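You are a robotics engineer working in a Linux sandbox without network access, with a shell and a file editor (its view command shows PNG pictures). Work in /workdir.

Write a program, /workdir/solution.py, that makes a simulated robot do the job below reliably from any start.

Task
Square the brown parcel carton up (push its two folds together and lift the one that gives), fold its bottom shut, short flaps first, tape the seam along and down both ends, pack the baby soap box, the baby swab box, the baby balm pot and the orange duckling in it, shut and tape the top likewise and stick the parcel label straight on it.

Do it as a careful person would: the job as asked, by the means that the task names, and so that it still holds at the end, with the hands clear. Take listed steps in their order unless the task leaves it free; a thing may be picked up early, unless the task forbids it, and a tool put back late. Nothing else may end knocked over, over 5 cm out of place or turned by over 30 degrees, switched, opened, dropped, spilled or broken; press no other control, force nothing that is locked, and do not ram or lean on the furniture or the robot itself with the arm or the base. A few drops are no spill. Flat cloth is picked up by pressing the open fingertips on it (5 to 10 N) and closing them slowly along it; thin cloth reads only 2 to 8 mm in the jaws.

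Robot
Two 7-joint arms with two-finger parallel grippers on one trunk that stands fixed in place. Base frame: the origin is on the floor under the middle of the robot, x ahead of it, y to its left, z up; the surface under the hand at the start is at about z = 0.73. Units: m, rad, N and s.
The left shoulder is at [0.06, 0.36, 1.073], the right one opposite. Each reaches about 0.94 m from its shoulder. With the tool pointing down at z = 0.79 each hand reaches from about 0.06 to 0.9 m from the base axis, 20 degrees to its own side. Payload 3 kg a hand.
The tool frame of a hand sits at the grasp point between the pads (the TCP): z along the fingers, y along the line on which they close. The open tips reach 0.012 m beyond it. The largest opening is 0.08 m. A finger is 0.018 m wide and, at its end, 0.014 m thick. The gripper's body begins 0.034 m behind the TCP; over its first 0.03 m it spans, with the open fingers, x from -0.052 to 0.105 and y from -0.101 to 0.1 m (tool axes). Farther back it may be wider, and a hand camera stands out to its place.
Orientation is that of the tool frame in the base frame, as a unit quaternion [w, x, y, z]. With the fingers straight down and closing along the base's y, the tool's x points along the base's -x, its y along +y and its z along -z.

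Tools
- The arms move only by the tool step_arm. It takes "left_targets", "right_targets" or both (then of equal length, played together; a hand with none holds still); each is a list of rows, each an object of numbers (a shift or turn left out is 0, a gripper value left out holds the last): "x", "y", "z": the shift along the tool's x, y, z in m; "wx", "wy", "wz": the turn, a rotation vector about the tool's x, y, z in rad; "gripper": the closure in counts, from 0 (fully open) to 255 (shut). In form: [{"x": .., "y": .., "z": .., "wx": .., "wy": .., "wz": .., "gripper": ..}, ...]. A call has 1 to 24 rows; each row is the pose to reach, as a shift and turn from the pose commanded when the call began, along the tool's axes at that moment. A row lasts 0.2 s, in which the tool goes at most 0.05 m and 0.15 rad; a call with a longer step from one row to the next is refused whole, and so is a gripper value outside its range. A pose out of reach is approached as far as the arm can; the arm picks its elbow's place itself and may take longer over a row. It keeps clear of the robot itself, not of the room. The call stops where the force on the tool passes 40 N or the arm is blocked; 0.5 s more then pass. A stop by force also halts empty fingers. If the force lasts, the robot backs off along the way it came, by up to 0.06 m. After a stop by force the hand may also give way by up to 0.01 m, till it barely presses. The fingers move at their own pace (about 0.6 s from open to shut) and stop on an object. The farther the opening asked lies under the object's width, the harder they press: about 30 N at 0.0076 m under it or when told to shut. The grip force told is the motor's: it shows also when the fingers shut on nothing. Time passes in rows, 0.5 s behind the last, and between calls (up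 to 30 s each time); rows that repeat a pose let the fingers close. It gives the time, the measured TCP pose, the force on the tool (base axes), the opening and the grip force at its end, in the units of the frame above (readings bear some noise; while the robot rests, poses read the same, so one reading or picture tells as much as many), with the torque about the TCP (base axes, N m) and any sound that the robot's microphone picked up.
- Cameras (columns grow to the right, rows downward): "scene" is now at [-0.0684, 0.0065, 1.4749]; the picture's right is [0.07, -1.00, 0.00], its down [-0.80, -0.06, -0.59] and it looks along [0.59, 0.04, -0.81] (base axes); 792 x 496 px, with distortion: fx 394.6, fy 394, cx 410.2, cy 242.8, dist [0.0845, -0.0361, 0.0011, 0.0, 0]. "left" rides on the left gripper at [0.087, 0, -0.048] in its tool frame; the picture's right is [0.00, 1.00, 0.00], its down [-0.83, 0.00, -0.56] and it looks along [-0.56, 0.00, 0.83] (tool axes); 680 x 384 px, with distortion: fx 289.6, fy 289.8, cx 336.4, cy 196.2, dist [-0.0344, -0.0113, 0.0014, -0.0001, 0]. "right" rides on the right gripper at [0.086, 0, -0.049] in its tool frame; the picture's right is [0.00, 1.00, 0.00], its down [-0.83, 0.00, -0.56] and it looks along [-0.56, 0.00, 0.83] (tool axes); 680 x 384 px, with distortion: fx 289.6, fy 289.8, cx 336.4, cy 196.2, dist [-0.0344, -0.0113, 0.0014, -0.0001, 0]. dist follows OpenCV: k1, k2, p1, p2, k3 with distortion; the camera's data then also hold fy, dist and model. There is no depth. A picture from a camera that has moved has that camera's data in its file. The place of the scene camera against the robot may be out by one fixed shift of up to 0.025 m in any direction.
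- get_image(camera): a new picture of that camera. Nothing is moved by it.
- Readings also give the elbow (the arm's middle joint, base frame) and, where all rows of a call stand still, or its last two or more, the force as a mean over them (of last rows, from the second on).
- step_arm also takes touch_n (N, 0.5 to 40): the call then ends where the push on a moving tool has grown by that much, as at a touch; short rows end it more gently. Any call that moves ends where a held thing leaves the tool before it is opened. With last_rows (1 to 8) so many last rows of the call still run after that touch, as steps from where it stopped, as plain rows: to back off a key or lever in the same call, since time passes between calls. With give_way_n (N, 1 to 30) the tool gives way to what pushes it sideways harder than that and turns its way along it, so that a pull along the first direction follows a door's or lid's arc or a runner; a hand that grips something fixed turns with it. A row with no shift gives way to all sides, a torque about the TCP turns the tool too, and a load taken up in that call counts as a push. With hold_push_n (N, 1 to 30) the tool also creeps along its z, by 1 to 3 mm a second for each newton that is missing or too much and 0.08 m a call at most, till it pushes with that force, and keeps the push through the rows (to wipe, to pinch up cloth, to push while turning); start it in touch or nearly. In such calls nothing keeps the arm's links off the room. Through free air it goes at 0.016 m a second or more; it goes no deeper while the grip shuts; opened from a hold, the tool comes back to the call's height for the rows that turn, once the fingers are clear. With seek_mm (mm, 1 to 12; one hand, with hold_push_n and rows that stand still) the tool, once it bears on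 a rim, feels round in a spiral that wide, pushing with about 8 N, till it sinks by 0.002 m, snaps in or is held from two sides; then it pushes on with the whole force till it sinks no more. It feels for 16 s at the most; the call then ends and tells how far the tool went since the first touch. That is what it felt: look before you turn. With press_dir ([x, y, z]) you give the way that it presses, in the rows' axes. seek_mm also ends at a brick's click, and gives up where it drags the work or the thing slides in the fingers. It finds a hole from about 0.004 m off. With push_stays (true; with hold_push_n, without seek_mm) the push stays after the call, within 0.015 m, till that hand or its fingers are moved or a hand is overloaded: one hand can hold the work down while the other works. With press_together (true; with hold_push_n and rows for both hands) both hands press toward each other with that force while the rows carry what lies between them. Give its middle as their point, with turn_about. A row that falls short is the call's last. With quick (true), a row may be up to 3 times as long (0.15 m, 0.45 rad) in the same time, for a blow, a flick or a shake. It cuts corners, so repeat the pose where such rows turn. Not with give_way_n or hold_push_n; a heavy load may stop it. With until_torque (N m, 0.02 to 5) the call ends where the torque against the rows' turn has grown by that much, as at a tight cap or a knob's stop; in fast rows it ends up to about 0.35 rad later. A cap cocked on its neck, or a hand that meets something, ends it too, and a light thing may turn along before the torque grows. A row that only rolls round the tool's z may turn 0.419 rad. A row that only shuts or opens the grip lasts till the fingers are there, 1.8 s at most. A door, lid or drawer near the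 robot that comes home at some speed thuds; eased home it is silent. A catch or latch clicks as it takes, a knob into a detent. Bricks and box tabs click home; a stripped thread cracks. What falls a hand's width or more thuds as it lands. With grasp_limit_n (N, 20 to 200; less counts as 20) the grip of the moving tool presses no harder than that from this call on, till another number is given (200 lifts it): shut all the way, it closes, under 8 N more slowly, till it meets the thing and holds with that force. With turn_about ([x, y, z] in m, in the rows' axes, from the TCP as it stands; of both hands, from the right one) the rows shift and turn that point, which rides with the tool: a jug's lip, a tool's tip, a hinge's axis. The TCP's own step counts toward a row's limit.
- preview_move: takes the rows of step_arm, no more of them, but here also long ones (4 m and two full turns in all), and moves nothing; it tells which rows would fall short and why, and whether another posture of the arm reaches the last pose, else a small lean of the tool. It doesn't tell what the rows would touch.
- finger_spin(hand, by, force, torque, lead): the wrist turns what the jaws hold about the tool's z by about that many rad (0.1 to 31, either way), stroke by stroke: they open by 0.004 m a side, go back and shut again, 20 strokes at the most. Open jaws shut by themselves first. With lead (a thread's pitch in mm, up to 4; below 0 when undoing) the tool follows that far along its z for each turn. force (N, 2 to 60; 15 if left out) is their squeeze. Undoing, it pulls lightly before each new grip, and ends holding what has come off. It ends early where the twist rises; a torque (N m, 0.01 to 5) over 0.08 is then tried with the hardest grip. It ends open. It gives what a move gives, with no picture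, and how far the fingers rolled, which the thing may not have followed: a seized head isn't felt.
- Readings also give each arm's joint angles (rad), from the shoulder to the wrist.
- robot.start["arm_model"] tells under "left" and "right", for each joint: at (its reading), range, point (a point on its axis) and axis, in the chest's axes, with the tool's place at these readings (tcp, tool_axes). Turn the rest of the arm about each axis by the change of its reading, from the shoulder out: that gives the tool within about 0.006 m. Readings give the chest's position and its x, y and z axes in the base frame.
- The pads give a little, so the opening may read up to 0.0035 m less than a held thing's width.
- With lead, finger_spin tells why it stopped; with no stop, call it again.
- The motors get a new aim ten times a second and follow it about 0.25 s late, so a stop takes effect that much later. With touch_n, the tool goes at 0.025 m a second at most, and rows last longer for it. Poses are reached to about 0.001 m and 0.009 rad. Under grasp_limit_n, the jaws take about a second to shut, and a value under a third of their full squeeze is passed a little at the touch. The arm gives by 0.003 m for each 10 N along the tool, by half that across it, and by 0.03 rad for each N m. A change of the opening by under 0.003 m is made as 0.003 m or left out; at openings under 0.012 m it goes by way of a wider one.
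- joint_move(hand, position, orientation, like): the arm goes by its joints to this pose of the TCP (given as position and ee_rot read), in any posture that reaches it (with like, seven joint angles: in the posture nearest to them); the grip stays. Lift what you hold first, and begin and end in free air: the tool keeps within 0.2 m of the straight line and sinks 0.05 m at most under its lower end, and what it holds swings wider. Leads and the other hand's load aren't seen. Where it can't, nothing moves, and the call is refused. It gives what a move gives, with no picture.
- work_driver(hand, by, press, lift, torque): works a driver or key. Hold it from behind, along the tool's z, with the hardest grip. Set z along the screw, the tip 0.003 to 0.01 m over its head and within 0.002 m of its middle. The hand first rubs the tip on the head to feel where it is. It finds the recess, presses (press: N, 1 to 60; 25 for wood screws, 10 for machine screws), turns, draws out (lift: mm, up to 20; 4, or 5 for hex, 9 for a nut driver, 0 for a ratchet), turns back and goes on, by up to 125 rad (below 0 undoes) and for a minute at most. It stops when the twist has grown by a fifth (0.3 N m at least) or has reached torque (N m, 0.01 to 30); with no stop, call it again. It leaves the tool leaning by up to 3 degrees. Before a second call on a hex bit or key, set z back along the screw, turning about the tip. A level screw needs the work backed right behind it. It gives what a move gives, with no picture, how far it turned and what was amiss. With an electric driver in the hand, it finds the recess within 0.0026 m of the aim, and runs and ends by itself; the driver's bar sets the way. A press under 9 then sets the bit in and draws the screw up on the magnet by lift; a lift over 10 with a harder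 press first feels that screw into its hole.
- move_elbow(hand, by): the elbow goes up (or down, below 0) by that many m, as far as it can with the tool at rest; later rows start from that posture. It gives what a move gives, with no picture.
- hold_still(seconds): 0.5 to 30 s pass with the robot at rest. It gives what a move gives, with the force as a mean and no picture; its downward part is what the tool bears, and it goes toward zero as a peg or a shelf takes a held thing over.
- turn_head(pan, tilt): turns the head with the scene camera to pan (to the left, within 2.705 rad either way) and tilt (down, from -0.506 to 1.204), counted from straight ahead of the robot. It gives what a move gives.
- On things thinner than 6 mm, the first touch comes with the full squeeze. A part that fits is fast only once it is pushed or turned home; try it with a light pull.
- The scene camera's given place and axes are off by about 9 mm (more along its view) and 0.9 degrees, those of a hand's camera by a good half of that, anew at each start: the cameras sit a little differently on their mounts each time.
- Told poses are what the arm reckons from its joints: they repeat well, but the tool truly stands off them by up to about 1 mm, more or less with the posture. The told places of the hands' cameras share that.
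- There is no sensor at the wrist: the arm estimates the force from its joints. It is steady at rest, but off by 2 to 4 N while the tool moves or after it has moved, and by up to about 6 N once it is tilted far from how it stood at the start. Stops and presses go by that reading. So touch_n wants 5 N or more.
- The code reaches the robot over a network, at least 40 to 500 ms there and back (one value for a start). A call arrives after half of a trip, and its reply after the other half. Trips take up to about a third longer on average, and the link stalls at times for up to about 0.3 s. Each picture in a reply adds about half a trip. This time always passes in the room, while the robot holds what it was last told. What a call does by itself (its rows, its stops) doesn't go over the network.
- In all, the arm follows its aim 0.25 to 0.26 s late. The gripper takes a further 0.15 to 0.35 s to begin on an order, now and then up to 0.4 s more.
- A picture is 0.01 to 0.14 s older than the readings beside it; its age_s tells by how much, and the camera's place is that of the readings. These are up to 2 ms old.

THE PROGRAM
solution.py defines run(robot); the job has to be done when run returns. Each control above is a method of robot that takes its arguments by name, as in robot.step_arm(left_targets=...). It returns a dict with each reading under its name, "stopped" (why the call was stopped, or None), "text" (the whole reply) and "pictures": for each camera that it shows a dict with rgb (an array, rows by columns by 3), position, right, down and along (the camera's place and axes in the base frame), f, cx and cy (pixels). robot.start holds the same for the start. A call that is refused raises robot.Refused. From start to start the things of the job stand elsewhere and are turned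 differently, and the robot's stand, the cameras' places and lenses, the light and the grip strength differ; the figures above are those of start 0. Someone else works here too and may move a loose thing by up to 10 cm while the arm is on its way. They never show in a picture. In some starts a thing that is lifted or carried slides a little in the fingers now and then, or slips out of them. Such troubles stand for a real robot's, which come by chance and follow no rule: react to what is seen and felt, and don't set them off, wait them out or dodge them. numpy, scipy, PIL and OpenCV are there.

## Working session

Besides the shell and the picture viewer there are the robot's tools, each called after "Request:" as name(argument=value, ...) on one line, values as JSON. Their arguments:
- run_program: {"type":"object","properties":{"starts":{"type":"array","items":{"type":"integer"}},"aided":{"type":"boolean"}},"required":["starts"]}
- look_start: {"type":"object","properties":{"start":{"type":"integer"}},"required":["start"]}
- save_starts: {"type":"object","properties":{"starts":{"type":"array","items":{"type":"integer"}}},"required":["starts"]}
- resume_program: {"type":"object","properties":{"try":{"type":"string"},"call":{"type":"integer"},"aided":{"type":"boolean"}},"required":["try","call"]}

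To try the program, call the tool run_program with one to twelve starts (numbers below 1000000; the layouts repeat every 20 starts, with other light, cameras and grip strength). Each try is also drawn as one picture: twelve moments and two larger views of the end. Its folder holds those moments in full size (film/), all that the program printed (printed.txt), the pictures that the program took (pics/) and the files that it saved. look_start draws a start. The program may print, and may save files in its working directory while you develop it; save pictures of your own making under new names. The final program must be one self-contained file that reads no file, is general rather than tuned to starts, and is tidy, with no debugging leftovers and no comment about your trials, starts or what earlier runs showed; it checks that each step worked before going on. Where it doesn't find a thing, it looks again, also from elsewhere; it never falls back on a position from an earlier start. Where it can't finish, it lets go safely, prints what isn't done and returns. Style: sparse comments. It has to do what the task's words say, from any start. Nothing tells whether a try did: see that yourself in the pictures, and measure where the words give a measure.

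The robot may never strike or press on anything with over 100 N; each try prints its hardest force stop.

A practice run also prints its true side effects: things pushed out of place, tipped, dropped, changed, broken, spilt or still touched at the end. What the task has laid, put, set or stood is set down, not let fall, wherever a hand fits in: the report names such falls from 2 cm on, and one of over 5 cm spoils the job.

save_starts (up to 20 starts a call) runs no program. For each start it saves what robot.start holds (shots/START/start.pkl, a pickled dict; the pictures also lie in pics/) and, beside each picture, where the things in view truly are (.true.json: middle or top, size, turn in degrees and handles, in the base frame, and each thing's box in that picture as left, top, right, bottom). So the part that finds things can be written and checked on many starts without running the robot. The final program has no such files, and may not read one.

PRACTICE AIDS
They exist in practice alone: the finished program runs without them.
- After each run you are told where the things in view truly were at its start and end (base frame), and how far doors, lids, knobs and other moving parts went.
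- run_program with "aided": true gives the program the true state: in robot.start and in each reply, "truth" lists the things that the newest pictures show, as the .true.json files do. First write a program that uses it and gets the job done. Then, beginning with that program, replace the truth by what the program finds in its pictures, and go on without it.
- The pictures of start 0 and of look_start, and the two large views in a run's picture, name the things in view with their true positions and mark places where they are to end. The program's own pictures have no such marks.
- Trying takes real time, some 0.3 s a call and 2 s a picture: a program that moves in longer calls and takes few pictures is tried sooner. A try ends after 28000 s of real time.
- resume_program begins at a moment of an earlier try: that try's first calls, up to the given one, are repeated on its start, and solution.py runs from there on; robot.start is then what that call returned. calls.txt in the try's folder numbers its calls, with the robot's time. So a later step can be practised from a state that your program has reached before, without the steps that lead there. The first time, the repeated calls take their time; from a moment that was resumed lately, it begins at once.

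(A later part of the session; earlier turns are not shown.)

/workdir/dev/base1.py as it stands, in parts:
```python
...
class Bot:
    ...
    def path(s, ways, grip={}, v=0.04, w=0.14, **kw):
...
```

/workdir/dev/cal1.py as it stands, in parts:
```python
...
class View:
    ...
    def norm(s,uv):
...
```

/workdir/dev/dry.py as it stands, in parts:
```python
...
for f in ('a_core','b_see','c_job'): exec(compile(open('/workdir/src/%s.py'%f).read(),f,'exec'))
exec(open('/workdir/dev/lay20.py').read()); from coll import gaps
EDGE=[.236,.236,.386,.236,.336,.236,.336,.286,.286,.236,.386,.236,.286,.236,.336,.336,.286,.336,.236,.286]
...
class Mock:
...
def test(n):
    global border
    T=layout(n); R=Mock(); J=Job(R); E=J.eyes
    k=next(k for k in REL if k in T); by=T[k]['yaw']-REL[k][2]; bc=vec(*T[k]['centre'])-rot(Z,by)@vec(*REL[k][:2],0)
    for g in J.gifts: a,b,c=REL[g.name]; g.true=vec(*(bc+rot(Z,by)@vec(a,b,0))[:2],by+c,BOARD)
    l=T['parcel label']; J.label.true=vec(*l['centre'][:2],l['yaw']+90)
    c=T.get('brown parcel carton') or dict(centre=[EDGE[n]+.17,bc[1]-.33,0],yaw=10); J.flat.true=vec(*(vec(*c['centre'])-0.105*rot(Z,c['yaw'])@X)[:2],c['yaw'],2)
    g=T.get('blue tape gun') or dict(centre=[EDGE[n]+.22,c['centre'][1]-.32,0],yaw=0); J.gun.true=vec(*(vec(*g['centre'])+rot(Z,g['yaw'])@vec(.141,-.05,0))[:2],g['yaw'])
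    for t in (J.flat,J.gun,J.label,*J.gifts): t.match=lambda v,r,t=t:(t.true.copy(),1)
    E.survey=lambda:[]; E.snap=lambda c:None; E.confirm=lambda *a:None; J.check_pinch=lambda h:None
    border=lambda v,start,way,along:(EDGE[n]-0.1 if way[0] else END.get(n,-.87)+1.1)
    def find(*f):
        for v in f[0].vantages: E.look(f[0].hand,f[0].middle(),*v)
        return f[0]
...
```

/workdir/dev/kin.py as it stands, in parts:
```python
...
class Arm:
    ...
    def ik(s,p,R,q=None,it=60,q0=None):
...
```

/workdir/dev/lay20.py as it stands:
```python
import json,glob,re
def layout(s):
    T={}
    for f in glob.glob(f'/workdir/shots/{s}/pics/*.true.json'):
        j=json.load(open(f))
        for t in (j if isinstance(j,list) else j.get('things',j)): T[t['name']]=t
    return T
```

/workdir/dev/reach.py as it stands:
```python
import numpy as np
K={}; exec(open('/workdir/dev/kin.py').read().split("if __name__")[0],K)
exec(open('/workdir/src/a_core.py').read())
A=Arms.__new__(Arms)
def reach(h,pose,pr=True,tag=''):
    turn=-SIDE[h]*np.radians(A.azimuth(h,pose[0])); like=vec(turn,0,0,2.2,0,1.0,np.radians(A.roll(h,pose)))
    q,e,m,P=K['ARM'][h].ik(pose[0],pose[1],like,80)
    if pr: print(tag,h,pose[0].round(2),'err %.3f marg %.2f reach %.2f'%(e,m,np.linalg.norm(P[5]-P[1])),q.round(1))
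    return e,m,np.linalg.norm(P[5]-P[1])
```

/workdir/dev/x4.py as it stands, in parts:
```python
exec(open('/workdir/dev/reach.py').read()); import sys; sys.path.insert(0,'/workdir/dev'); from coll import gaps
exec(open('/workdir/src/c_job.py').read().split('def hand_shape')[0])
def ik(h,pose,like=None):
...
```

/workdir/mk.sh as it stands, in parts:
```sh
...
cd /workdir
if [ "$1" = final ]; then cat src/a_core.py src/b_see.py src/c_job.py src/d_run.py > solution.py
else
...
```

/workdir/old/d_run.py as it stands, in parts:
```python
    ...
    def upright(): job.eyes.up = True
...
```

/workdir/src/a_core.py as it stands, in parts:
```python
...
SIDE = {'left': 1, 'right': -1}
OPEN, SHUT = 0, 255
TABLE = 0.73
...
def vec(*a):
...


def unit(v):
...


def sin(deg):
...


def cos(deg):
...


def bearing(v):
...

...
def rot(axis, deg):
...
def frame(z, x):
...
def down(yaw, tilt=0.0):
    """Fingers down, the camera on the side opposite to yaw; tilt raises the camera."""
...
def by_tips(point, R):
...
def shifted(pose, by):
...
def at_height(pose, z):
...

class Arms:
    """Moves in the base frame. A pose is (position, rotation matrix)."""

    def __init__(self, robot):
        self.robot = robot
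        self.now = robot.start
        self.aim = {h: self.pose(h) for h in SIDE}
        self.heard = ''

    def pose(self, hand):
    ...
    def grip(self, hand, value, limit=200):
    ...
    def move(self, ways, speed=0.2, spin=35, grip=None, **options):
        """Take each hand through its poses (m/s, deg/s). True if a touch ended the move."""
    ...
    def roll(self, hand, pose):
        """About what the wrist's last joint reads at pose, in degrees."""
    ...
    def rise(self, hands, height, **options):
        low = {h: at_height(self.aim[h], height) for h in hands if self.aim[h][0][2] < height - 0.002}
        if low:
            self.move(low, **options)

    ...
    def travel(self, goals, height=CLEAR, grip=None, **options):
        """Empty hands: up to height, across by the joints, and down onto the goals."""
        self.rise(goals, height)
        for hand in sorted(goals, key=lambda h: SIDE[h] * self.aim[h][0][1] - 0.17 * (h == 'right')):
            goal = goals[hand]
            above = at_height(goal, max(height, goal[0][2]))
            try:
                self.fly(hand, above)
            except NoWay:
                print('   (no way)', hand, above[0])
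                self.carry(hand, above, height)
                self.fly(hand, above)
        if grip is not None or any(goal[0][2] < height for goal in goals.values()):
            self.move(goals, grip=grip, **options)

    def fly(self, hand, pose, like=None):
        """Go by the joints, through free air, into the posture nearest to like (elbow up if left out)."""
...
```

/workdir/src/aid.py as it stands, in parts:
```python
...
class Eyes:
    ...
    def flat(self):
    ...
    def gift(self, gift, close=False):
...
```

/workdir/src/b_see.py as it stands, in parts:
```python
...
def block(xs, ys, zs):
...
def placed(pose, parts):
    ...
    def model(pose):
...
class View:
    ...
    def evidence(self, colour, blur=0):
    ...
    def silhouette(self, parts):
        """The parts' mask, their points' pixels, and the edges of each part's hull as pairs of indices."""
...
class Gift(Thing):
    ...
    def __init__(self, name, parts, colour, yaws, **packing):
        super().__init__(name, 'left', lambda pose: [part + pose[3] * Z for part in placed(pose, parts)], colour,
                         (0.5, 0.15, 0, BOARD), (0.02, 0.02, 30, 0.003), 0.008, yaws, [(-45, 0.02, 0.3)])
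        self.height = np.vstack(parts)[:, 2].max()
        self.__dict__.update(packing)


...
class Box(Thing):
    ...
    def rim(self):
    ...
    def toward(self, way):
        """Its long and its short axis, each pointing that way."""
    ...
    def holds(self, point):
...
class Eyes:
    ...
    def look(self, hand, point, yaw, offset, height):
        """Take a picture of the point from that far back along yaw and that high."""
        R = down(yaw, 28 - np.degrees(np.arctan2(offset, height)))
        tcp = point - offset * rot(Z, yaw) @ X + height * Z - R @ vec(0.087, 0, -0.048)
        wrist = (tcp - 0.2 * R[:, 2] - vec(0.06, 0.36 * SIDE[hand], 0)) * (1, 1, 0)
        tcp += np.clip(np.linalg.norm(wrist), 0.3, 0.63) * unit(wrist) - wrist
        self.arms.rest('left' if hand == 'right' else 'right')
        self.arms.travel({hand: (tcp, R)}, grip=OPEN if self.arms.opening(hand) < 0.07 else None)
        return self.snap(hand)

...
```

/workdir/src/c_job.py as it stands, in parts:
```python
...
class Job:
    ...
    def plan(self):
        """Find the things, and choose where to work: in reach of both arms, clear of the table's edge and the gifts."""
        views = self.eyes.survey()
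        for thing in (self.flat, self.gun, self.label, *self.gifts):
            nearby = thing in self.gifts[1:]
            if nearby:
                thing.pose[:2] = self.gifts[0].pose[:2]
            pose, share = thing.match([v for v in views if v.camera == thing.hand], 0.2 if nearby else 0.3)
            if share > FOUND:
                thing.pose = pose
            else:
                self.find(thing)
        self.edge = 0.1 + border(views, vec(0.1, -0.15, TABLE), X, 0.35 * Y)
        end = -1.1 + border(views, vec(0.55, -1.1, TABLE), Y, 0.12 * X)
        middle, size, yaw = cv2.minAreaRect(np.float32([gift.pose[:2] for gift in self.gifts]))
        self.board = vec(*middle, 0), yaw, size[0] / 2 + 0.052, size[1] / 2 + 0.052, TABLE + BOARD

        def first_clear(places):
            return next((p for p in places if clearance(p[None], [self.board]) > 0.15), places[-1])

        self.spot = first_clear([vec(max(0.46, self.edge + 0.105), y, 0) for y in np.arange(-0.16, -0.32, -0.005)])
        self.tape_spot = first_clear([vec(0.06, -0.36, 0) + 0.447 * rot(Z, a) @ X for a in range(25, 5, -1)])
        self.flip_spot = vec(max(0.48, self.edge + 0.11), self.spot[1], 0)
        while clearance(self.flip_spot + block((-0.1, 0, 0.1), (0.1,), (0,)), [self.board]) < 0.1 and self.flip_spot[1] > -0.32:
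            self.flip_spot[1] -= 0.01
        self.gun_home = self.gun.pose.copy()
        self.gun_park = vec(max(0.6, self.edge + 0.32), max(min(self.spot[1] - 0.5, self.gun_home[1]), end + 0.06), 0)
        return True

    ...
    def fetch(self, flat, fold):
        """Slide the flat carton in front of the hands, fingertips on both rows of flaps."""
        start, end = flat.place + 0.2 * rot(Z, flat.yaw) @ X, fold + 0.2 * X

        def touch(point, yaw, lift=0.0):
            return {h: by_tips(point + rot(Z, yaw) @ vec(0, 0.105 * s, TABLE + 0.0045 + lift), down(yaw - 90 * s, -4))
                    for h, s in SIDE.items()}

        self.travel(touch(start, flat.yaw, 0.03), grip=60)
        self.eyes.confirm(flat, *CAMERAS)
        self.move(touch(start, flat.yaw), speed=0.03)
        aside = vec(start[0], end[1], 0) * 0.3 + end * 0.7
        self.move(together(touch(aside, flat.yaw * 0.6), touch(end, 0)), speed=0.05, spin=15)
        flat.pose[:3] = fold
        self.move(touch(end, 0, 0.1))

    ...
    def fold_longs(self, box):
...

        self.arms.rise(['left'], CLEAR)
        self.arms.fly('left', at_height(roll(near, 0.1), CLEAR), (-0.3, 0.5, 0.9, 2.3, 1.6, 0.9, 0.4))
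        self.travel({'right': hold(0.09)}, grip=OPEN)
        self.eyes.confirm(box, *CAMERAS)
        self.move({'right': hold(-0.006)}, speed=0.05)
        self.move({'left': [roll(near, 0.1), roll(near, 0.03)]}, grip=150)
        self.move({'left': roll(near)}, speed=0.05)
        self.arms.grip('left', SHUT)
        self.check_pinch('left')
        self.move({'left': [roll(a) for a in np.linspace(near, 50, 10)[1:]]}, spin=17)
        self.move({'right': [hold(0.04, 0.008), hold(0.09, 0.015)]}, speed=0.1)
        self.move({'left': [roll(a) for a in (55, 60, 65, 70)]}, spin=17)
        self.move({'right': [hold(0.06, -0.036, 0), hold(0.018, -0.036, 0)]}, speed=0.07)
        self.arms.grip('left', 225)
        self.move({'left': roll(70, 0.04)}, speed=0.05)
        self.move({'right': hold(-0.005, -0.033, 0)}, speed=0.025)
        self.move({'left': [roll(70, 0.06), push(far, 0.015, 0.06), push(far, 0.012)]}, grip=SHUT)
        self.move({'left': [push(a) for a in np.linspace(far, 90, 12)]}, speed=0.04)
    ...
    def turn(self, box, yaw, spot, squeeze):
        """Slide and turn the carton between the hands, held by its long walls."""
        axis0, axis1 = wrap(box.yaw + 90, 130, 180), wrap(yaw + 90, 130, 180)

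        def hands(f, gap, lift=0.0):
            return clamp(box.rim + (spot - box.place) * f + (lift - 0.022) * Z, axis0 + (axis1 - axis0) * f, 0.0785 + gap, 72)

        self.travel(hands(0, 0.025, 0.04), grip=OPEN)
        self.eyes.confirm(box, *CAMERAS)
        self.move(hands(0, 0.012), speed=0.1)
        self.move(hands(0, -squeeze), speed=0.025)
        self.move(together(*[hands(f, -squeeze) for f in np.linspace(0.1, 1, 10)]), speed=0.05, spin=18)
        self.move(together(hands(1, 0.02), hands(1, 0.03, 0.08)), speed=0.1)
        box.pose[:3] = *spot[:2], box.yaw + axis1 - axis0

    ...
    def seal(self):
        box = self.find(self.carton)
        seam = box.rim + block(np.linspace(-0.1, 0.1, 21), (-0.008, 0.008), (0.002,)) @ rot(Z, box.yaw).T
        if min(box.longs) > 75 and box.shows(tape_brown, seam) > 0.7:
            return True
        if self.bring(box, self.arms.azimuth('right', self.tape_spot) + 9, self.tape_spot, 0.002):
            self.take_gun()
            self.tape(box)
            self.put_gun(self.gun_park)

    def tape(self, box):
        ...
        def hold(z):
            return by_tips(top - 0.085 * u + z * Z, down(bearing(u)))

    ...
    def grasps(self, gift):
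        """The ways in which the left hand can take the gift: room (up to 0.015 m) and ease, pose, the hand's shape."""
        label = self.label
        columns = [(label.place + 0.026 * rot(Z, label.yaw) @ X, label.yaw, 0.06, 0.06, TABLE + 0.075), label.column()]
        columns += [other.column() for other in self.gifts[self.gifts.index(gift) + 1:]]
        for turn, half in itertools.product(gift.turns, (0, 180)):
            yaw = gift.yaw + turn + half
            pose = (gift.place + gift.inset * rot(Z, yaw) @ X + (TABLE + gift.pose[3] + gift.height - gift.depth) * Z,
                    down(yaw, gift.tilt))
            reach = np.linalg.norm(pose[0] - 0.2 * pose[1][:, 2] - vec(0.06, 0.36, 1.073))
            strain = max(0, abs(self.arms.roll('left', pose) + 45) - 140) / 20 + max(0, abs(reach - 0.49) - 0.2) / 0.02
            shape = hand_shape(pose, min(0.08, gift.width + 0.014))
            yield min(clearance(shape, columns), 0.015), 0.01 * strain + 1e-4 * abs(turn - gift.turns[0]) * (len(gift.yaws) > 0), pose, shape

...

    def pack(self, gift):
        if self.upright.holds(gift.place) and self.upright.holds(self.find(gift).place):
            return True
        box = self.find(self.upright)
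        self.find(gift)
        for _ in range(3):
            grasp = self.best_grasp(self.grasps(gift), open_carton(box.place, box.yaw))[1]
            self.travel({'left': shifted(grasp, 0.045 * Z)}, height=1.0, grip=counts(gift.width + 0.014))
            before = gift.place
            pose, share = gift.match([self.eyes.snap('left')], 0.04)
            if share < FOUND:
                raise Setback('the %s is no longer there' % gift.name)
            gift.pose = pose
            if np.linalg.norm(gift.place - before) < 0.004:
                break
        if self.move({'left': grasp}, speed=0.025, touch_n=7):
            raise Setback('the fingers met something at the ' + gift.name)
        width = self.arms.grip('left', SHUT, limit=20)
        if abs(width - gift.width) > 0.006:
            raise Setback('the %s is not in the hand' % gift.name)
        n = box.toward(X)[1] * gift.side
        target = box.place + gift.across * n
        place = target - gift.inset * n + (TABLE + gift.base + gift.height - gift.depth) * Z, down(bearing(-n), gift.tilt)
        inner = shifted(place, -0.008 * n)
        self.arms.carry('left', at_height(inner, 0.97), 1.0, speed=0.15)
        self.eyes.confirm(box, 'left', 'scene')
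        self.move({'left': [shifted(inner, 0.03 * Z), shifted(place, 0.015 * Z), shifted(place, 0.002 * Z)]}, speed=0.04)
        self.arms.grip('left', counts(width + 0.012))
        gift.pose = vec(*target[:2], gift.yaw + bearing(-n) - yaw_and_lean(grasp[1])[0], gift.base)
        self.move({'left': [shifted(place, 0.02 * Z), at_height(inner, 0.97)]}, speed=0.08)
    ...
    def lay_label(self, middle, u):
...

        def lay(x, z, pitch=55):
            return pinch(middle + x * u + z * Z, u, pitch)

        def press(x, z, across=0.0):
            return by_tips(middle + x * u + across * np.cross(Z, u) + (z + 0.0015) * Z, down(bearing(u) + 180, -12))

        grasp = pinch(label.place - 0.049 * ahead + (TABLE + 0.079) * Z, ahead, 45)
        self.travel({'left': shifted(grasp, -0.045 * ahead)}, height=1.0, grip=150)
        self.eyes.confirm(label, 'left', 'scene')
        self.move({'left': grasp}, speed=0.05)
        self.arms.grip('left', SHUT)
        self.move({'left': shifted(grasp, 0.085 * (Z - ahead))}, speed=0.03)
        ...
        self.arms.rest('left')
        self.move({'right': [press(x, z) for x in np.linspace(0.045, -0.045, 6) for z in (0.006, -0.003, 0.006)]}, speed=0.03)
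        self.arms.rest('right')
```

```bash
cd /workdir; cat > dev/ed.py <<'E'
def edit(path,*pairs):
    s=open('/workdir/src/'+path).read()
    for a,b in zip(pairs[::2],pairs[1::2]):
        assert s.count(a)==1,(s.count(a),a)
        s=s.replace(a,b)
    open('/workdir/src/'+path,'w').write(s)
E
python3 - <<'E'
import sys; sys.path.insert(0,'dev'); from ed import edit
edit('a_core.py','''class Arms:
''','''def posture(hand, pose):
    """With the elbow up: the way out from the shoulder, the wrist's distance from it, and the wrist's bend in rad."""
    z = pose[1][:, 2]
    flange = pose[0] - 0.21 * z - vec(0.06, 0.36 * SIDE[hand], 1.073)
    out = unit(flange * (1, 1, 0))
    pitch = np.arctan2(z @ out, -z[2])
    far, high = flange @ out - 0.088 * np.cos(pitch), flange[2] - 0.088 * np.sin(pitch)
    reach = np.hypot(far, high)
    forearm = np.arccos(min(1, (0.0475 + reach ** 2) / (0.786 * reach))) + 0.21 - np.arctan2(high, far)
    return out, reach, np.pi / 2 - pitch - forearm


def within_reach(hand, pose, nearest=0.0):
    out, reach, _ = posture(hand, pose)
    return shifted(pose, 1.1 * (np.clip(reach, nearest, 0.7) - reach) * out)


class Arms:
''',
'''low = {h: at_height(self.aim[h], height) for h in hands if''','''low = {h: within_reach(h, at_height(self.aim[h], height)) for h in hands if''',
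'''above = at_height(goal, max(height, goal[0][2]))''','''above = within_reach(hand, at_height(goal, max(height, goal[0][2])))''',
'''if grip is not None or any(goal[0][2] < height for goal in goals.values()):''','''if grip is not None or any(np.linalg.norm(goal[0] - self.aim[h][0]) > 0.001 for h, goal in goals.items()):''')
edit('b_see.py','''        wrist = (tcp - 0.2 * R[:, 2] - vec(0.06, 0.36 * SIDE[hand], 0)) * (1, 1, 0)
        tcp += np.clip(np.linalg.norm(wrist), 0.3, 0.63) * unit(wrist) - wrist
''','',
'''self.arms.travel({hand: (tcp, R)}, grip=''','''self.arms.travel({hand: within_reach(hand, (tcp, R), 0.3)}, grip=''')
edit('c_job.py','''        start, end = flat.place + 0.2 * rot(Z, flat.yaw) @ X, fold + 0.2 * X

        def touch(point, yaw, lift=0.0):
            return {h: by_tips(point + rot(Z, yaw) @ vec(0, 0.105 * s, TABLE + 0.0045 + lift), down(yaw - 90 * s, -4))
                    for h, s in SIDE.items()}

        self.travel(touch(start, flat.yaw, 0.03), grip=60)
''','''
        def touch(point, yaw, lift=0.0):
            return {h: by_tips(point + rot(Z, yaw) @ vec(0, 0.105 * s, TABLE + 0.0045 + lift), down(yaw - 90 * s, -4))
                    for h, s in SIDE.items()}

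        for along in (0.2, 0.15, 0.1, 0.05):
            start, end = flat.place + along * rot(Z, flat.yaw) @ X, fold + along * X
            if posture('left', touch(start, flat.yaw)['left'])[1] < 0.69:
                break
        self.travel(touch(start, flat.yaw, 0.03), height=1.0, grip=60)
''',
'''self.travel(hands(0, 0.025, 0.04), grip=OPEN)''','''self.travel(hands(0, 0.025, 0.04), height=box.rim[2] + 0.08, grip=OPEN)''',
'''self.tape_spot) + 9,''','''self.tape_spot) + 5,''',
'''by_tips(top - 0.085 * u + z * Z, down(bearing(u)))''','''by_tips(top - 0.085 * u + z * Z, rot(u, -4) @ down(bearing(u)))''',
'''self.gun_park = vec(max(0.6, self.edge + 0.32)''','''self.gun_park = vec(max(0.65, self.edge + 0.32)''',
'''            reach = np.linalg.norm(pose[0] - 0.2 * pose[1][:, 2] - vec(0.06, 0.36, 1.073))
            strain = max(0, abs(self.arms.roll('left', pose) + 45) - 140) / 20 + max(0, abs(reach - 0.49) - 0.2) / 0.02
''','''            _, reach, bend = posture('left', pose)
            strain = np.maximum(0, ((abs(self.arms.roll('left', pose) + 45) - 140) / 20, (reach - 0.69) / 0.02, -bend / 0.3)).sum()
''',
'''        if self.upright.holds(gift.place) and self.upright.holds(self.find(gift).place):
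            return True
''','''        if gift.lifted and self.inside(gift):
            return True
''',
'''    def pack(self, gift):
''','''    def inside(self, gift):
        box = self.upright
        view = self.eyes.look('left', box.place + (TABLE + 0.04) * Z, -45, 0.0, 0.32)
        room = view.silhouette(placed(box.pose, [block((-0.1, 0.1), (-0.07, 0.07), (0.03, 0.1))]))[0]
        size = view.silhouette(gift.model(vec(*box.pose[:3], gift.base)))[0].sum()
        return np.sum(view.evidence(gift.colour)[room > 0] > 0) > 0.25 * size

    def pack(self, gift):
''',
'''        n = box.toward(X)[1] * gift.side
''','''        gift.lifted = True
        n = box.toward(X)[1] * gift.side
''',
'''        self.travel({'left': shifted(grasp, -0.045 * ahead)}, height=1.0, grip=150)
''','''        self.arms.rise(['left'], 1.0)
        self.arms.fly('left', at_height(shifted(grasp, -0.045 * ahead), 1.0), (1.3, 0.1, -0.9, 2.3, -1.6, 0.6, 0.5))
        self.move({'left': shifted(grasp, -0.045 * ahead)}, grip=150)
''',
'''        self.arms.grip('left', SHUT)
        self.move({'left': shifted(grasp, 0.085 * (Z - ahead))}, speed=0.03)
''','''        for rise, value in ((0.002, 205), (0.01, 230), (0.017, SHUT)):
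            self.move({'left': shifted(grasp, rise * (Z + 0.4 * ahead))}, speed=0.01, grip=value)
        self.arms.grip('left', SHUT)
        self.move({'left': shifted(grasp, 0.085 * (Z - ahead))}, speed=0.03)
''',
'''np.linspace(0.045, -0.045, 6)''','''np.linspace(0.045, -0.075, 8)''')
edit('b_see.py','''        self.height = np.vstack(parts)[:, 2].max()
''','''        self.height, self.lifted = np.vstack(parts)[:, 2].max(), False
''')
E
time python3 dev/dry.py 'range(20)' | grep -v -e 'square_up gap 0.02' -e 'fold_longs gap 0.018' -e 'lay_label gap 0.033' -e 'square_up r' -e '_gun r' | cut -c1-150
```

```text
LAYOUT 0 edge 0.236 spot [ 0.46 -0.16] tape_spot [ 0.465 -0.171] flip_spot [ 0.48 -0.16] pack [ 0.46 -0.16]
     4 turn gap 0.002 401 (0.033, 'flange', 'fore')
     4 tape gap 0.023 483 (0.012, 'flange', 'fore')
     4 tape r lim 0.011 495 [0.24, -0.3, 1.02] [-0.4, -0.5, -0.2, 2.9, 0.7, 1.8, -0.5]
     12 tape gap 0.014 486 (0.021, 'w6', 'hand')
     12 tape r lim 0.001 495 [0.24, -0.3, 0.95] [-0.4, -0.2, -0.2, 2.9, 0.7, 1.6, -0.7]
     13 lay_label l lim 0.001 601 [0.54, 0.3, 0.81] [1.9, -0.9, -2.1, 2.5, -2.8, 0.5, 0.3]
     13 lay_label l err 0.074 616 [0.37, -0.13, 0.92] [2.9, -1.4, -1.5, 2.2, -2.0, 1.8, 0.4]
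     13 lay_label gap 0.057 614 (-0.022, 'hand', 'flange')
LAYOUT 1 edge 0.236 spot [ 0.46  -0.245] tape_spot [ 0.49  -0.237] flip_spot [ 0.48  -0.305] pack [ 0.45 -0.25]
     4 turn gap 0.03 401 (0.005, 'flange', 'fore')
     4 tape gap 0.025 483 (0.01, 'flange', 'fore')
     4 tape r lim 0.021 495 [0.25, -0.33, 1.02] [-0.5, -0.5, -0.2, 3.0, 0.7, 1.8, -0.5]
     12 tape gap 0.014 486 (0.021, 'w6', 'hand')
     12 tape r lim 0.011 495 [0.25, -0.33, 0.95] [-0.5, -0.2, -0.2, 2.9, 0.7, 1.6, -0.7]
LAYOUT 2 edge 0.386 spot [ 0.491 -0.16 ] tape_spot [ 0.465 -0.171] flip_spot [ 0.496 -0.16 ] pack [ 0.486 -0.16 ]
     4 turn gap 0.011 401 (0.024, 'flange', 'fore')
     4 tape gap 0.023 483 (0.012, 'flange', 'fore')
     4 tape r lim 0.011 495 [0.24, -0.3, 1.02] [-0.4, -0.5, -0.2, 2.9, 0.7, 1.8, -0.5]
     12 tape gap 0.014 486 (0.021, 'w6', 'hand')
     12 tape r lim 0.001 495 [0.24, -0.3, 0.95] [-0.4, -0.2, -0.2, 2.9, 0.7, 1.6, -0.7]
LAYOUT 3 edge 0.236 spot [ 0.46 -0.16] tape_spot [ 0.465 -0.171] flip_spot [ 0.48 -0.16] pack [ 0.46 -0.16]
     4 turn gap 0.002 401 (0.033, 'flange', 'fore')
     4 tape gap 0.023 483 (0.012, 'flange', 'fore')
     4 tape r lim 0.011 495 [0.24, -0.3, 1.02] [-0.4, -0.5, -0.2, 2.9, 0.7, 1.8, -0.5]
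     12 tape gap 0.014 486 (0.021, 'w6', 'hand')
     12 tape r lim 0.001 495 [0.24, -0.3, 0.95] [-0.4, -0.2, -0.2, 2.9, 0.7, 1.6, -0.7]
     13 lay_label l err 0.023 601 [0.52, 0.22, 0.92] [0.7, 0.1, -0.4, 2.4, -2.9, 0.1, 1.5]
     13 lay_label l lim 0.101 603 [0.57, 0.21, 0.81] [-0.2, 0.5, 0.4, 2.3, -2.9, 0.4, 1.2]
LAYOUT 4 edge 0.336 spot [ 0.46 -0.16] tape_spot [ 0.465 -0.171] flip_spot [ 0.48 -0.16] pack [ 0.456 -0.16 ]
     4 turn gap 0.002 401 (0.033, 'flange', 'fore')
     4 tape gap 0.023 483 (0.012, 'flange', 'fore')
     4 tape r lim 0.011 495 [0.24, -0.3, 1.02] [-0.4, -0.5, -0.2, 2.9, 0.7, 1.8, -0.5]
     12 tape gap 0.014 486 (0.021, 'w6', 'hand')
     12 tape r lim 0.001 495 [0.24, -0.3, 0.95] [-0.4, -0.2, -0.2, 2.9, 0.7, 1.6, -0.7]
LAYOUT 5 edge 0.236 spot [ 0.46 -0.16] tape_spot [ 0.465 -0.171] flip_spot [ 0.48 -0.16] pack [ 0.46 -0.18]
     4 turn gap 0.002 401 (0.033, 'flange', 'fore')
     4 tape gap 0.023 483 (0.012, 'flange', 'fore')
     4 tape r lim 0.011 495 [0.24, -0.3, 1.02] [-0.4, -0.5, -0.2, 2.9, 0.7, 1.8, -0.5]
     12 tape gap 0.014 486 (0.021, 'w6', 'hand')
     12 tape r lim 0.001 495 [0.24, -0.3, 0.95] [-0.4, -0.2, -0.2, 2.9, 0.7, 1.6, -0.7]
LAYOUT 6 edge 0.336 spot [ 0.46 -0.16] tape_spot [ 0.465 -0.171] flip_spot [ 0.48 -0.16] pack [ 0.456 -0.16 ]
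     4 turn gap 0.002 401 (0.033, 'flange', 'fore')
     4 tape gap 0.023 483 (0.012, 'flange', 'fore')
     4 tape r lim 0.011 495 [0.24, -0.3, 1.02] [-0.4, -0.5, -0.2, 2.9, 0.7, 1.8, -0.5]
     12 tape gap 0.014 486 (0.021, 'w6', 'hand')
     12 tape r lim 0.001 495 [0.24, -0.3, 0.95] [-0.4, -0.2, -0.2, 2.9, 0.7, 1.6, -0.7]
     13 lay_label l lim 0.011 618 [0.37, 0.14, 0.98] [0.6, -0.5, -0.0, 2.9, -1.1, 0.4, -0.0]
LAYOUT 7 edge 0.286 spot [ 0.46 -0.16] tape_spot [ 0.465 -0.171] flip_spot [ 0.48 -0.17] pack [ 0.46 -0.16]
     4 turn gap 0.002 401 (0.033, 'flange', 'fore')
     4 tape gap 0.023 483 (0.012, 'flange', 'fore')
     4 tape r lim 0.011 495 [0.24, -0.3, 1.02] [-0.4, -0.5, -0.2, 2.9, 0.7, 1.8, -0.5]
     12 tape gap 0.014 486 (0.021, 'w6', 'hand')
     12 tape r lim 0.001 495 [0.24, -0.3, 0.95] [-0.4, -0.2, -0.2, 2.9, 0.7, 1.6, -0.7]
LAYOUT 8 edge 0.286 spot [ 0.46 -0.16] tape_spot [ 0.465 -0.171] flip_spot [ 0.48 -0.2 ] pack [ 0.46 -0.24]
     4 turn gap 0.002 401 (0.033, 'flange', 'fore')
     4 tape gap 0.023 483 (0.012, 'flange', 'fore')
     4 tape r lim 0.011 495 [0.24, -0.3, 1.02] [-0.4, -0.5, -0.2, 2.9, 0.7, 1.8, -0.5]
     12 tape gap 0.014 486 (0.021, 'w6', 'hand')
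     12 tape r lim 0.001 495 [0.24, -0.3, 0.95] [-0.4, -0.2, -0.2, 2.9, 0.7, 1.6, -0.7]
LAYOUT 9 edge 0.236 spot [ 0.46 -0.16] tape_spot [ 0.465 -0.171] flip_spot [ 0.48 -0.16] pack [ 0.46 -0.16]
     4 turn gap 0.002 401 (0.033, 'flange', 'fore')
     4 tape gap 0.023 483 (0.012, 'flange', 'fore')
     4 tape r lim 0.011 495 [0.24, -0.3, 1.02] [-0.4, -0.5, -0.2, 2.9, 0.7, 1.8, -0.5]
     12 tape gap 0.014 486 (0.021, 'w6', 'hand')
     12 tape r lim 0.001 495 [0.24, -0.3, 0.95] [-0.4, -0.2, -0.2, 2.9, 0.7, 1.6, -0.7]
LAYOUT 10 edge 0.386 spot [ 0.491 -0.2  ] tape_spot [ 0.477 -0.2  ] flip_spot [ 0.496 -0.25 ] pack [ 0.486 -0.21 ]
     4 turn gap 0.025 401 (0.01, 'flange', 'fore')
     4 tape gap 0.024 483 (0.011, 'flange', 'fore')
     4 tape r lim 0.011 495 [0.24, -0.31, 1.02] [-0.5, -0.5, -0.2, 2.9, 0.7, 1.8, -0.5]
     12 tape gap 0.014 486 (0.021, 'w6', 'hand')
     12 tape r lim 0.011 495 [0.24, -0.31, 0.95] [-0.4, -0.2, -0.2, 2.9, 0.7, 1.6, -0.7]
LAYOUT 11 edge 0.236 spot [ 0.46 -0.16] tape_spot [ 0.465 -0.171] flip_spot [ 0.48 -0.16] pack [ 0.46 -0.2 ]
     4 turn gap 0.002 401 (0.033, 'flange', 'fore')
     4 tape gap 0.023 483 (0.012, 'flange', 'fore')
     4 tape r lim 0.011 495 [0.24, -0.3, 1.02] [-0.4, -0.5, -0.2, 2.9, 0.7, 1.8, -0.5]
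     12 tape gap 0.014 486 (0.021, 'w6', 'hand')
     12 tape r lim 0.001 495 [0.24, -0.3, 0.95] [-0.4, -0.2, -0.2, 2.9, 0.7, 1.6, -0.7]
     13 lay_label l err 0.074 616 [0.37, -0.13, 0.92] [2.9, -1.4, -1.5, 2.2, -2.0, 1.8, 0.4]
     13 lay_label gap 0.057 614 (-0.022, 'hand', 'flange')
LAYOUT 12 edge 0.286 spot [ 0.46 -0.16] tape_spot [ 0.465 -0.171] flip_spot [ 0.48 -0.16] pack [ 0.46 -0.16]
     4 turn gap 0.002 401 (0.033, 'flange', 'fore')
     4 tape gap 0.023 483 (0.012, 'flange', 'fore')
     4 tape r lim 0.011 495 [0.24, -0.3, 1.02] [-0.4, -0.5, -0.2, 2.9, 0.7, 1.8, -0.5]
     12 tape gap 0.014 486 (0.021, 'w6', 'hand')
     12 tape r lim 0.001 495 [0.24, -0.3, 0.95] [-0.4, -0.2, -0.2, 2.9, 0.7, 1.6, -0.7]
LAYOUT 13 edge 0.236 spot [ 0.46 -0.16] tape_spot [ 0.465 -0.171] flip_spot [ 0.48 -0.16] pack [ 0.46 -0.16]
     4 turn gap 0.002 401 (0.033, 'flange', 'fore')
     4 tape gap 0.023 483 (0.012, 'flange', 'fore')
     4 tape r lim 0.011 495 [0.24, -0.3, 1.02] [-0.4, -0.5, -0.2, 2.9, 0.7, 1.8, -0.5]
     12 tape gap 0.014 486 (0.021, 'w6', 'hand')
     12 tape r lim 0.001 495 [0.24, -0.3, 0.95] [-0.4, -0.2, -0.2, 2.9, 0.7, 1.6, -0.7]
     13 lay_label l err 0.022 601 [0.5, 0.19, 0.85] [0.6, 0.2, -0.2, 2.5, -2.9, 0.3, 1.6]
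     13 lay_label l lim 0.101 605 [0.54, 0.17, 0.81] [-0.1, 0.4, 0.4, 2.3, -2.9, 0.4, 1.2]
LAYOUT 14 edge 0.336 spot [ 0.46 -0.16] tape_spot [ 0.465 -0.171] flip_spot [ 0.48 -0.16] pack [ 0.456 -0.16 ]
     4 turn gap 0.002 401 (0.033, 'flange', 'fore')
     4 tape gap 0.023 483 (0.012, 'flange', 'fore')
     4 tape r lim 0.011 495 [0.24, -0.3, 1.02] [-0.4, -0.5, -0.2, 2.9, 0.7, 1.8, -0.5]
     12 tape gap 0.014 486 (0.021, 'w6', 'hand')
     12 tape r lim 0.001 495 [0.24, -0.3, 0.95] [-0.4, -0.2, -0.2, 2.9, 0.7, 1.6, -0.7]
     13 lay_label l lim 0.021 618 [0.37, 0.15, 0.98] [0.6, -0.5, -0.0, 3.0, -1.1, 0.4, -0.0]
LAYOUT 15 edge 0.336 spot [ 0.46  -0.185] tape_spot [ 0.471 -0.185] flip_spot [ 0.48  -0.235] pack [ 0.436 -0.2  ]
     4 turn gap 0.011 401 (0.024, 'flange', 'fore')
     4 tape gap 0.023 483 (0.012, 'flange', 'fore')
     4 tape r lim 0.011 495 [0.24, -0.31, 1.02] [-0.4, -0.5, -0.2, 2.9, 0.7, 1.8, -0.5]
     12 tape gap 0.014 486 (0.021, 'w6', 'hand')
     12 tape r lim 0.011 495 [0.24, -0.31, 0.95] [-0.4, -0.2, -0.2, 2.9, 0.7, 1.6, -0.7]
LAYOUT 16 edge 0.286 spot [ 0.46 -0.16] tape_spot [ 0.465 -0.171] flip_spot [ 0.48 -0.16] pack [ 0.46 -0.16]
     4 turn gap 0.002 401 (0.033, 'flange', 'fore')
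     4 tape gap 0.023 483 (0.012, 'flange', 'fore')
     4 tape r lim 0.011 495 [0.24, -0.3, 1.02] [-0.4, -0.5, -0.2, 2.9, 0.7, 1.8, -0.5]
     12 tape gap 0.014 486 (0.021, 'w6', 'hand')
     12 tape r lim 0.001 495 [0.24, -0.3, 0.95] [-0.4, -0.2, -0.2, 2.9, 0.7, 1.6, -0.7]
LAYOUT 17 edge 0.336 spot [ 0.46 -0.16] tape_spot [ 0.465 -0.171] flip_spot [ 0.48 -0.16] pack [ 0.456 -0.16 ]
     4 turn gap 0.002 401 (0.033, 'flange', 'fore')
     4 tape gap 0.023 483 (0.012, 'flange', 'fore')
     4 tape r lim 0.011 495 [0.24, -0.3, 1.02] [-0.4, -0.5, -0.2, 2.9, 0.7, 1.8, -0.5]
     12 tape gap 0.014 486 (0.021, 'w6', 'hand')
     12 tape r lim 0.001 495 [0.24, -0.3, 0.95] [-0.4, -0.2, -0.2, 2.9, 0.7, 1.6, -0.7]
LAYOUT 18 edge 0.236 spot [ 0.46 -0.16] tape_spot [ 0.465 -0.171] flip_spot [ 0.48 -0.16] pack [ 0.46 -0.16]
     4 turn gap 0.002 401 (0.033, 'flange', 'fore')
     4 tape gap 0.023 483 (0.012, 'flange', 'fore')
     4 tape r lim 0.011 495 [0.24, -0.3, 1.02] [-0.4, -0.5, -0.2, 2.9, 0.7, 1.8, -0.5]
     12 tape gap 0.014 486 (0.021, 'w6', 'hand')
     12 tape r lim 0.001 495 [0.24, -0.3, 0.95] [-0.4, -0.2, -0.2, 2.9, 0.7, 1.6, -0.7]
     13 lay_label l err 0.074 616 [0.37, -0.13, 0.92] [2.9, -1.4, -1.5, 2.2, -2.0, 1.8, 0.4]
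     13 lay_label gap 0.057 614 (-0.022, 'hand', 'flange')
LAYOUT 19 edge 0.286 spot [ 0.46 -0.16] tape_spot [ 0.465 -0.171] flip_spot [ 0.48 -0.16] pack [ 0.46 -0.16]
     4 turn gap 0.002 401 (0.033, 'flange', 'fore')
     4 tape gap 0.023 483 (0.012, 'flange', 'fore')
     4 tape r lim 0.011 495 [0.24, -0.3, 1.02] [-0.4, -0.5, -0.2, 2.9, 0.7, 1.8, -0.5]
     12 tape gap 0.014 486 (0.021, 'w6', 'hand')
     12 tape r lim 0.001 495 [0.24, -0.3, 0.95] [-0.4, -0.2, -0.2, 2.9, 0.7, 1.6, -0.7]
real	2m19.098s
user	2m19.016s
sys	0m0.133s
```

```bash
cd /workdir; cat > dev/x5.py <<'E'
exec(open('/workdir/dev/reach.py').read()); exec(open('/workdir/dev/lay20.py').read())
arm=K['ARM']['left']
def pinch(p,way,pitch,lean): return p,frame(way*cos(pitch)-Z*sin(pitch),np.cross(Z,way))@rot(Y,-lean)
print(pinch(X,X,45,25)[1].round(2))
for lean,pitch,like in ((25,45,(-0.6,0.2,0.9,2.4,1.5,0.5,-2.8)),(30,52,(-0.6,0.2,0.9,2.4,1.5,0.5,-2.8)),(-25,45,(1.2,0.2,-0.9,2.3,-1.5,0.6,0.3)),(0,60,(0.3,0.2,0,2.3,0,0,-1.5)),(0,68,(0.3,0.2,0,2.3,0,0,-1.5))):
    o=[]
    for s in range(20):
        l=layout(s)['parcel label']; a=rot(Z,l['yaw']+90)@X; g=vec(*l['centre'])-0.049*a
        W=[g-0.045*a+0.195*Z,g-0.045*a,g,g+0.085*(Z-a),g-0.085*a+0.195*Z]; P=[pinch(w,a,pitch,lean) for w in W]+[pinch(vec(.475,-.13,z),X,p,lean) for z,p in ((1,pitch),(.87,max(pitch,55)))]+[pinch(vec(.37,-.13,.92),X,max(pitch,55),lean)]
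        q,e,m,_=arm.ik(*P[0],vec(*like),12); worst=(m-20*e,0,q)
        for k,(A_,B_) in enumerate(zip(P,P[1:])):
            rv=Rotation.from_matrix(A_[1].T@B_[1]).as_rotvec()
            for f in np.linspace(0,1,7)[1:]:
                q,e,m,_=arm.ik(A_[0]+(B_[0]-A_[0])*f,A_[1]@Rotation.from_rotvec(rv*f).as_matrix(),q,10)
                if m-20*e<worst[0]: worst=(m-20*e,k+1,q)
        if worst[0]<0.12: o.append('%d:%.2f@%d%s'%(s,worst[0],worst[1],str(worst[2].round(1).tolist()).replace(' ','')))
    print(lean,pitch,*o)
E
python3 dev/x5.py
```

```text
[[ 0.3   0.71  0.64]
 [ 0.91  0.   -0.42]
 [-0.3   0.71 -0.64]]
25 45 0:-1.41@5[0.7,0.0,0.0,2.2,2.9,-0.0,-3.6] 1:-0.57@1[0.5,0.1,0.1,2.3,2.7,0.2,-3.6] 2:0.02@1[0.1,1.0,0.6,1.8,0.5,-0.6,-2.0] 3:-1.54@5[1.1,0.1,-0.4,2.2,2.9,-0.0,-3.6] 4:-0.33@5[0.8,0.0,-0.2,2.3,2.6,0.0,-3.6] 5:-0.00@0[-0.8,-0.2,1.3,2.4,2.8,0.0,-3.6] 6:-0.07@0[0.9,0.2,-0.5,2.1,2.7,-0.0,-3.6] 7:-0.20@1[0.1,0.6,0.2,2.1,1.9,0.5,-3.6] 8:-0.01@0[0.6,0.3,-0.1,2.0,2.5,-0.0,-3.6] 9:-1.05@1[-0.3,0.1,0.6,2.6,2.7,0.4,-3.6] 10:0.03@1[0.7,0.4,-0.2,2.0,2.5,0.1,-3.6] 11:-0.52@5[1.5,0.1,-0.8,2.2,2.9,-0.0,-3.6] 12:-0.17@5[1.2,0.1,-0.4,2.2,2.6,0.0,-3.6] 13:-1.50@5[1.1,0.1,-0.4,2.2,2.9,-0.0,-3.6] 14:-0.08@0[0.7,0.2,-0.4,2.1,2.6,-0.0,-3.6] 15:0.10@1[1.3,1.0,-0.9,1.9,2.8,0.2,-3.0] 16:-0.12@1[0.5,0.2,0.0,2.2,2.4,0.2,-3.6] 17:-0.02@0[1.3,0.4,-1.0,2.1,2.9,-0.1,-3.6] 18:-0.49@5[0.4,0.0,0.3,2.3,2.7,0.0,-3.6] 19:-0.10@0[1.6,0.4,-1.1,2.1,2.9,-0.1,-3.6]
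30 52 0:-0.15@1[-0.2,0.4,0.2,2.5,1.8,0.6,-3.6] 1:-0.12@1[0.4,0.3,0.2,2.3,2.4,0.3,-3.6] 2:0.07@7[0.9,0.5,0.2,2.4,0.5,-0.5,-1.3] 3:-0.24@1[0.0,0.4,0.2,2.5,2.0,0.6,-3.6] 4:-0.06@1[0.2,0.5,0.1,2.2,2.2,0.5,-3.6] 5:-0.62@1[0.0,0.1,0.4,2.4,2.9,0.1,-3.6] 6:0.06@1[0.6,0.4,-0.2,2.1,2.6,0.2,-3.6] 8:0.09@1[0.6,0.5,-0.1,2.0,2.5,0.3,-3.6] 9:-0.39@1[0.1,0.2,0.1,2.6,2.5,0.5,-3.6] 10:0.09@1[0.6,0.6,-0.1,1.9,2.4,0.3,-3.6] 11:-0.13@1[-0.1,0.4,0.3,2.4,1.9,0.6,-3.6] 12:0.01@1[0.1,0.5,0.3,2.1,2.0,0.4,-3.6] 13:-0.28@1[0.1,0.3,0.2,2.5,2.1,0.6,-3.6] 14:0.05@1[0.4,0.4,-0.2,2.1,2.5,0.2,-3.6] 16:-0.02@1[0.4,0.5,0.0,2.1,2.3,0.4,-3.6] 17:0.07@1[1.0,0.7,-0.7,2.1,2.8,0.4,-3.3] 18:0.04@1[-0.4,0.4,0.3,2.4,1.4,0.7,-3.6] 19:0.01@0[1.1,0.2,-0.6,2.1,2.8,-0.1,-3.6]
-25 45 18:-0.12@1[0.4,0.4,-0.3,2.5,-2.9,0.5,1.2]
0 60 0:-0.02@1[0.8,0.3,-0.5,2.4,2.2,0.1,-3.6] 11:0.04@1[-0.3,0.6,0.7,2.6,0.7,-0.5,-2.3] 13:-0.28@1[-2.0,-0.6,2.3,2.6,-0.7,-0.6,-0.7] 18:-0.32@1[0.5,0.4,-0.4,2.4,2.0,0.3,-3.6]
0 68
```

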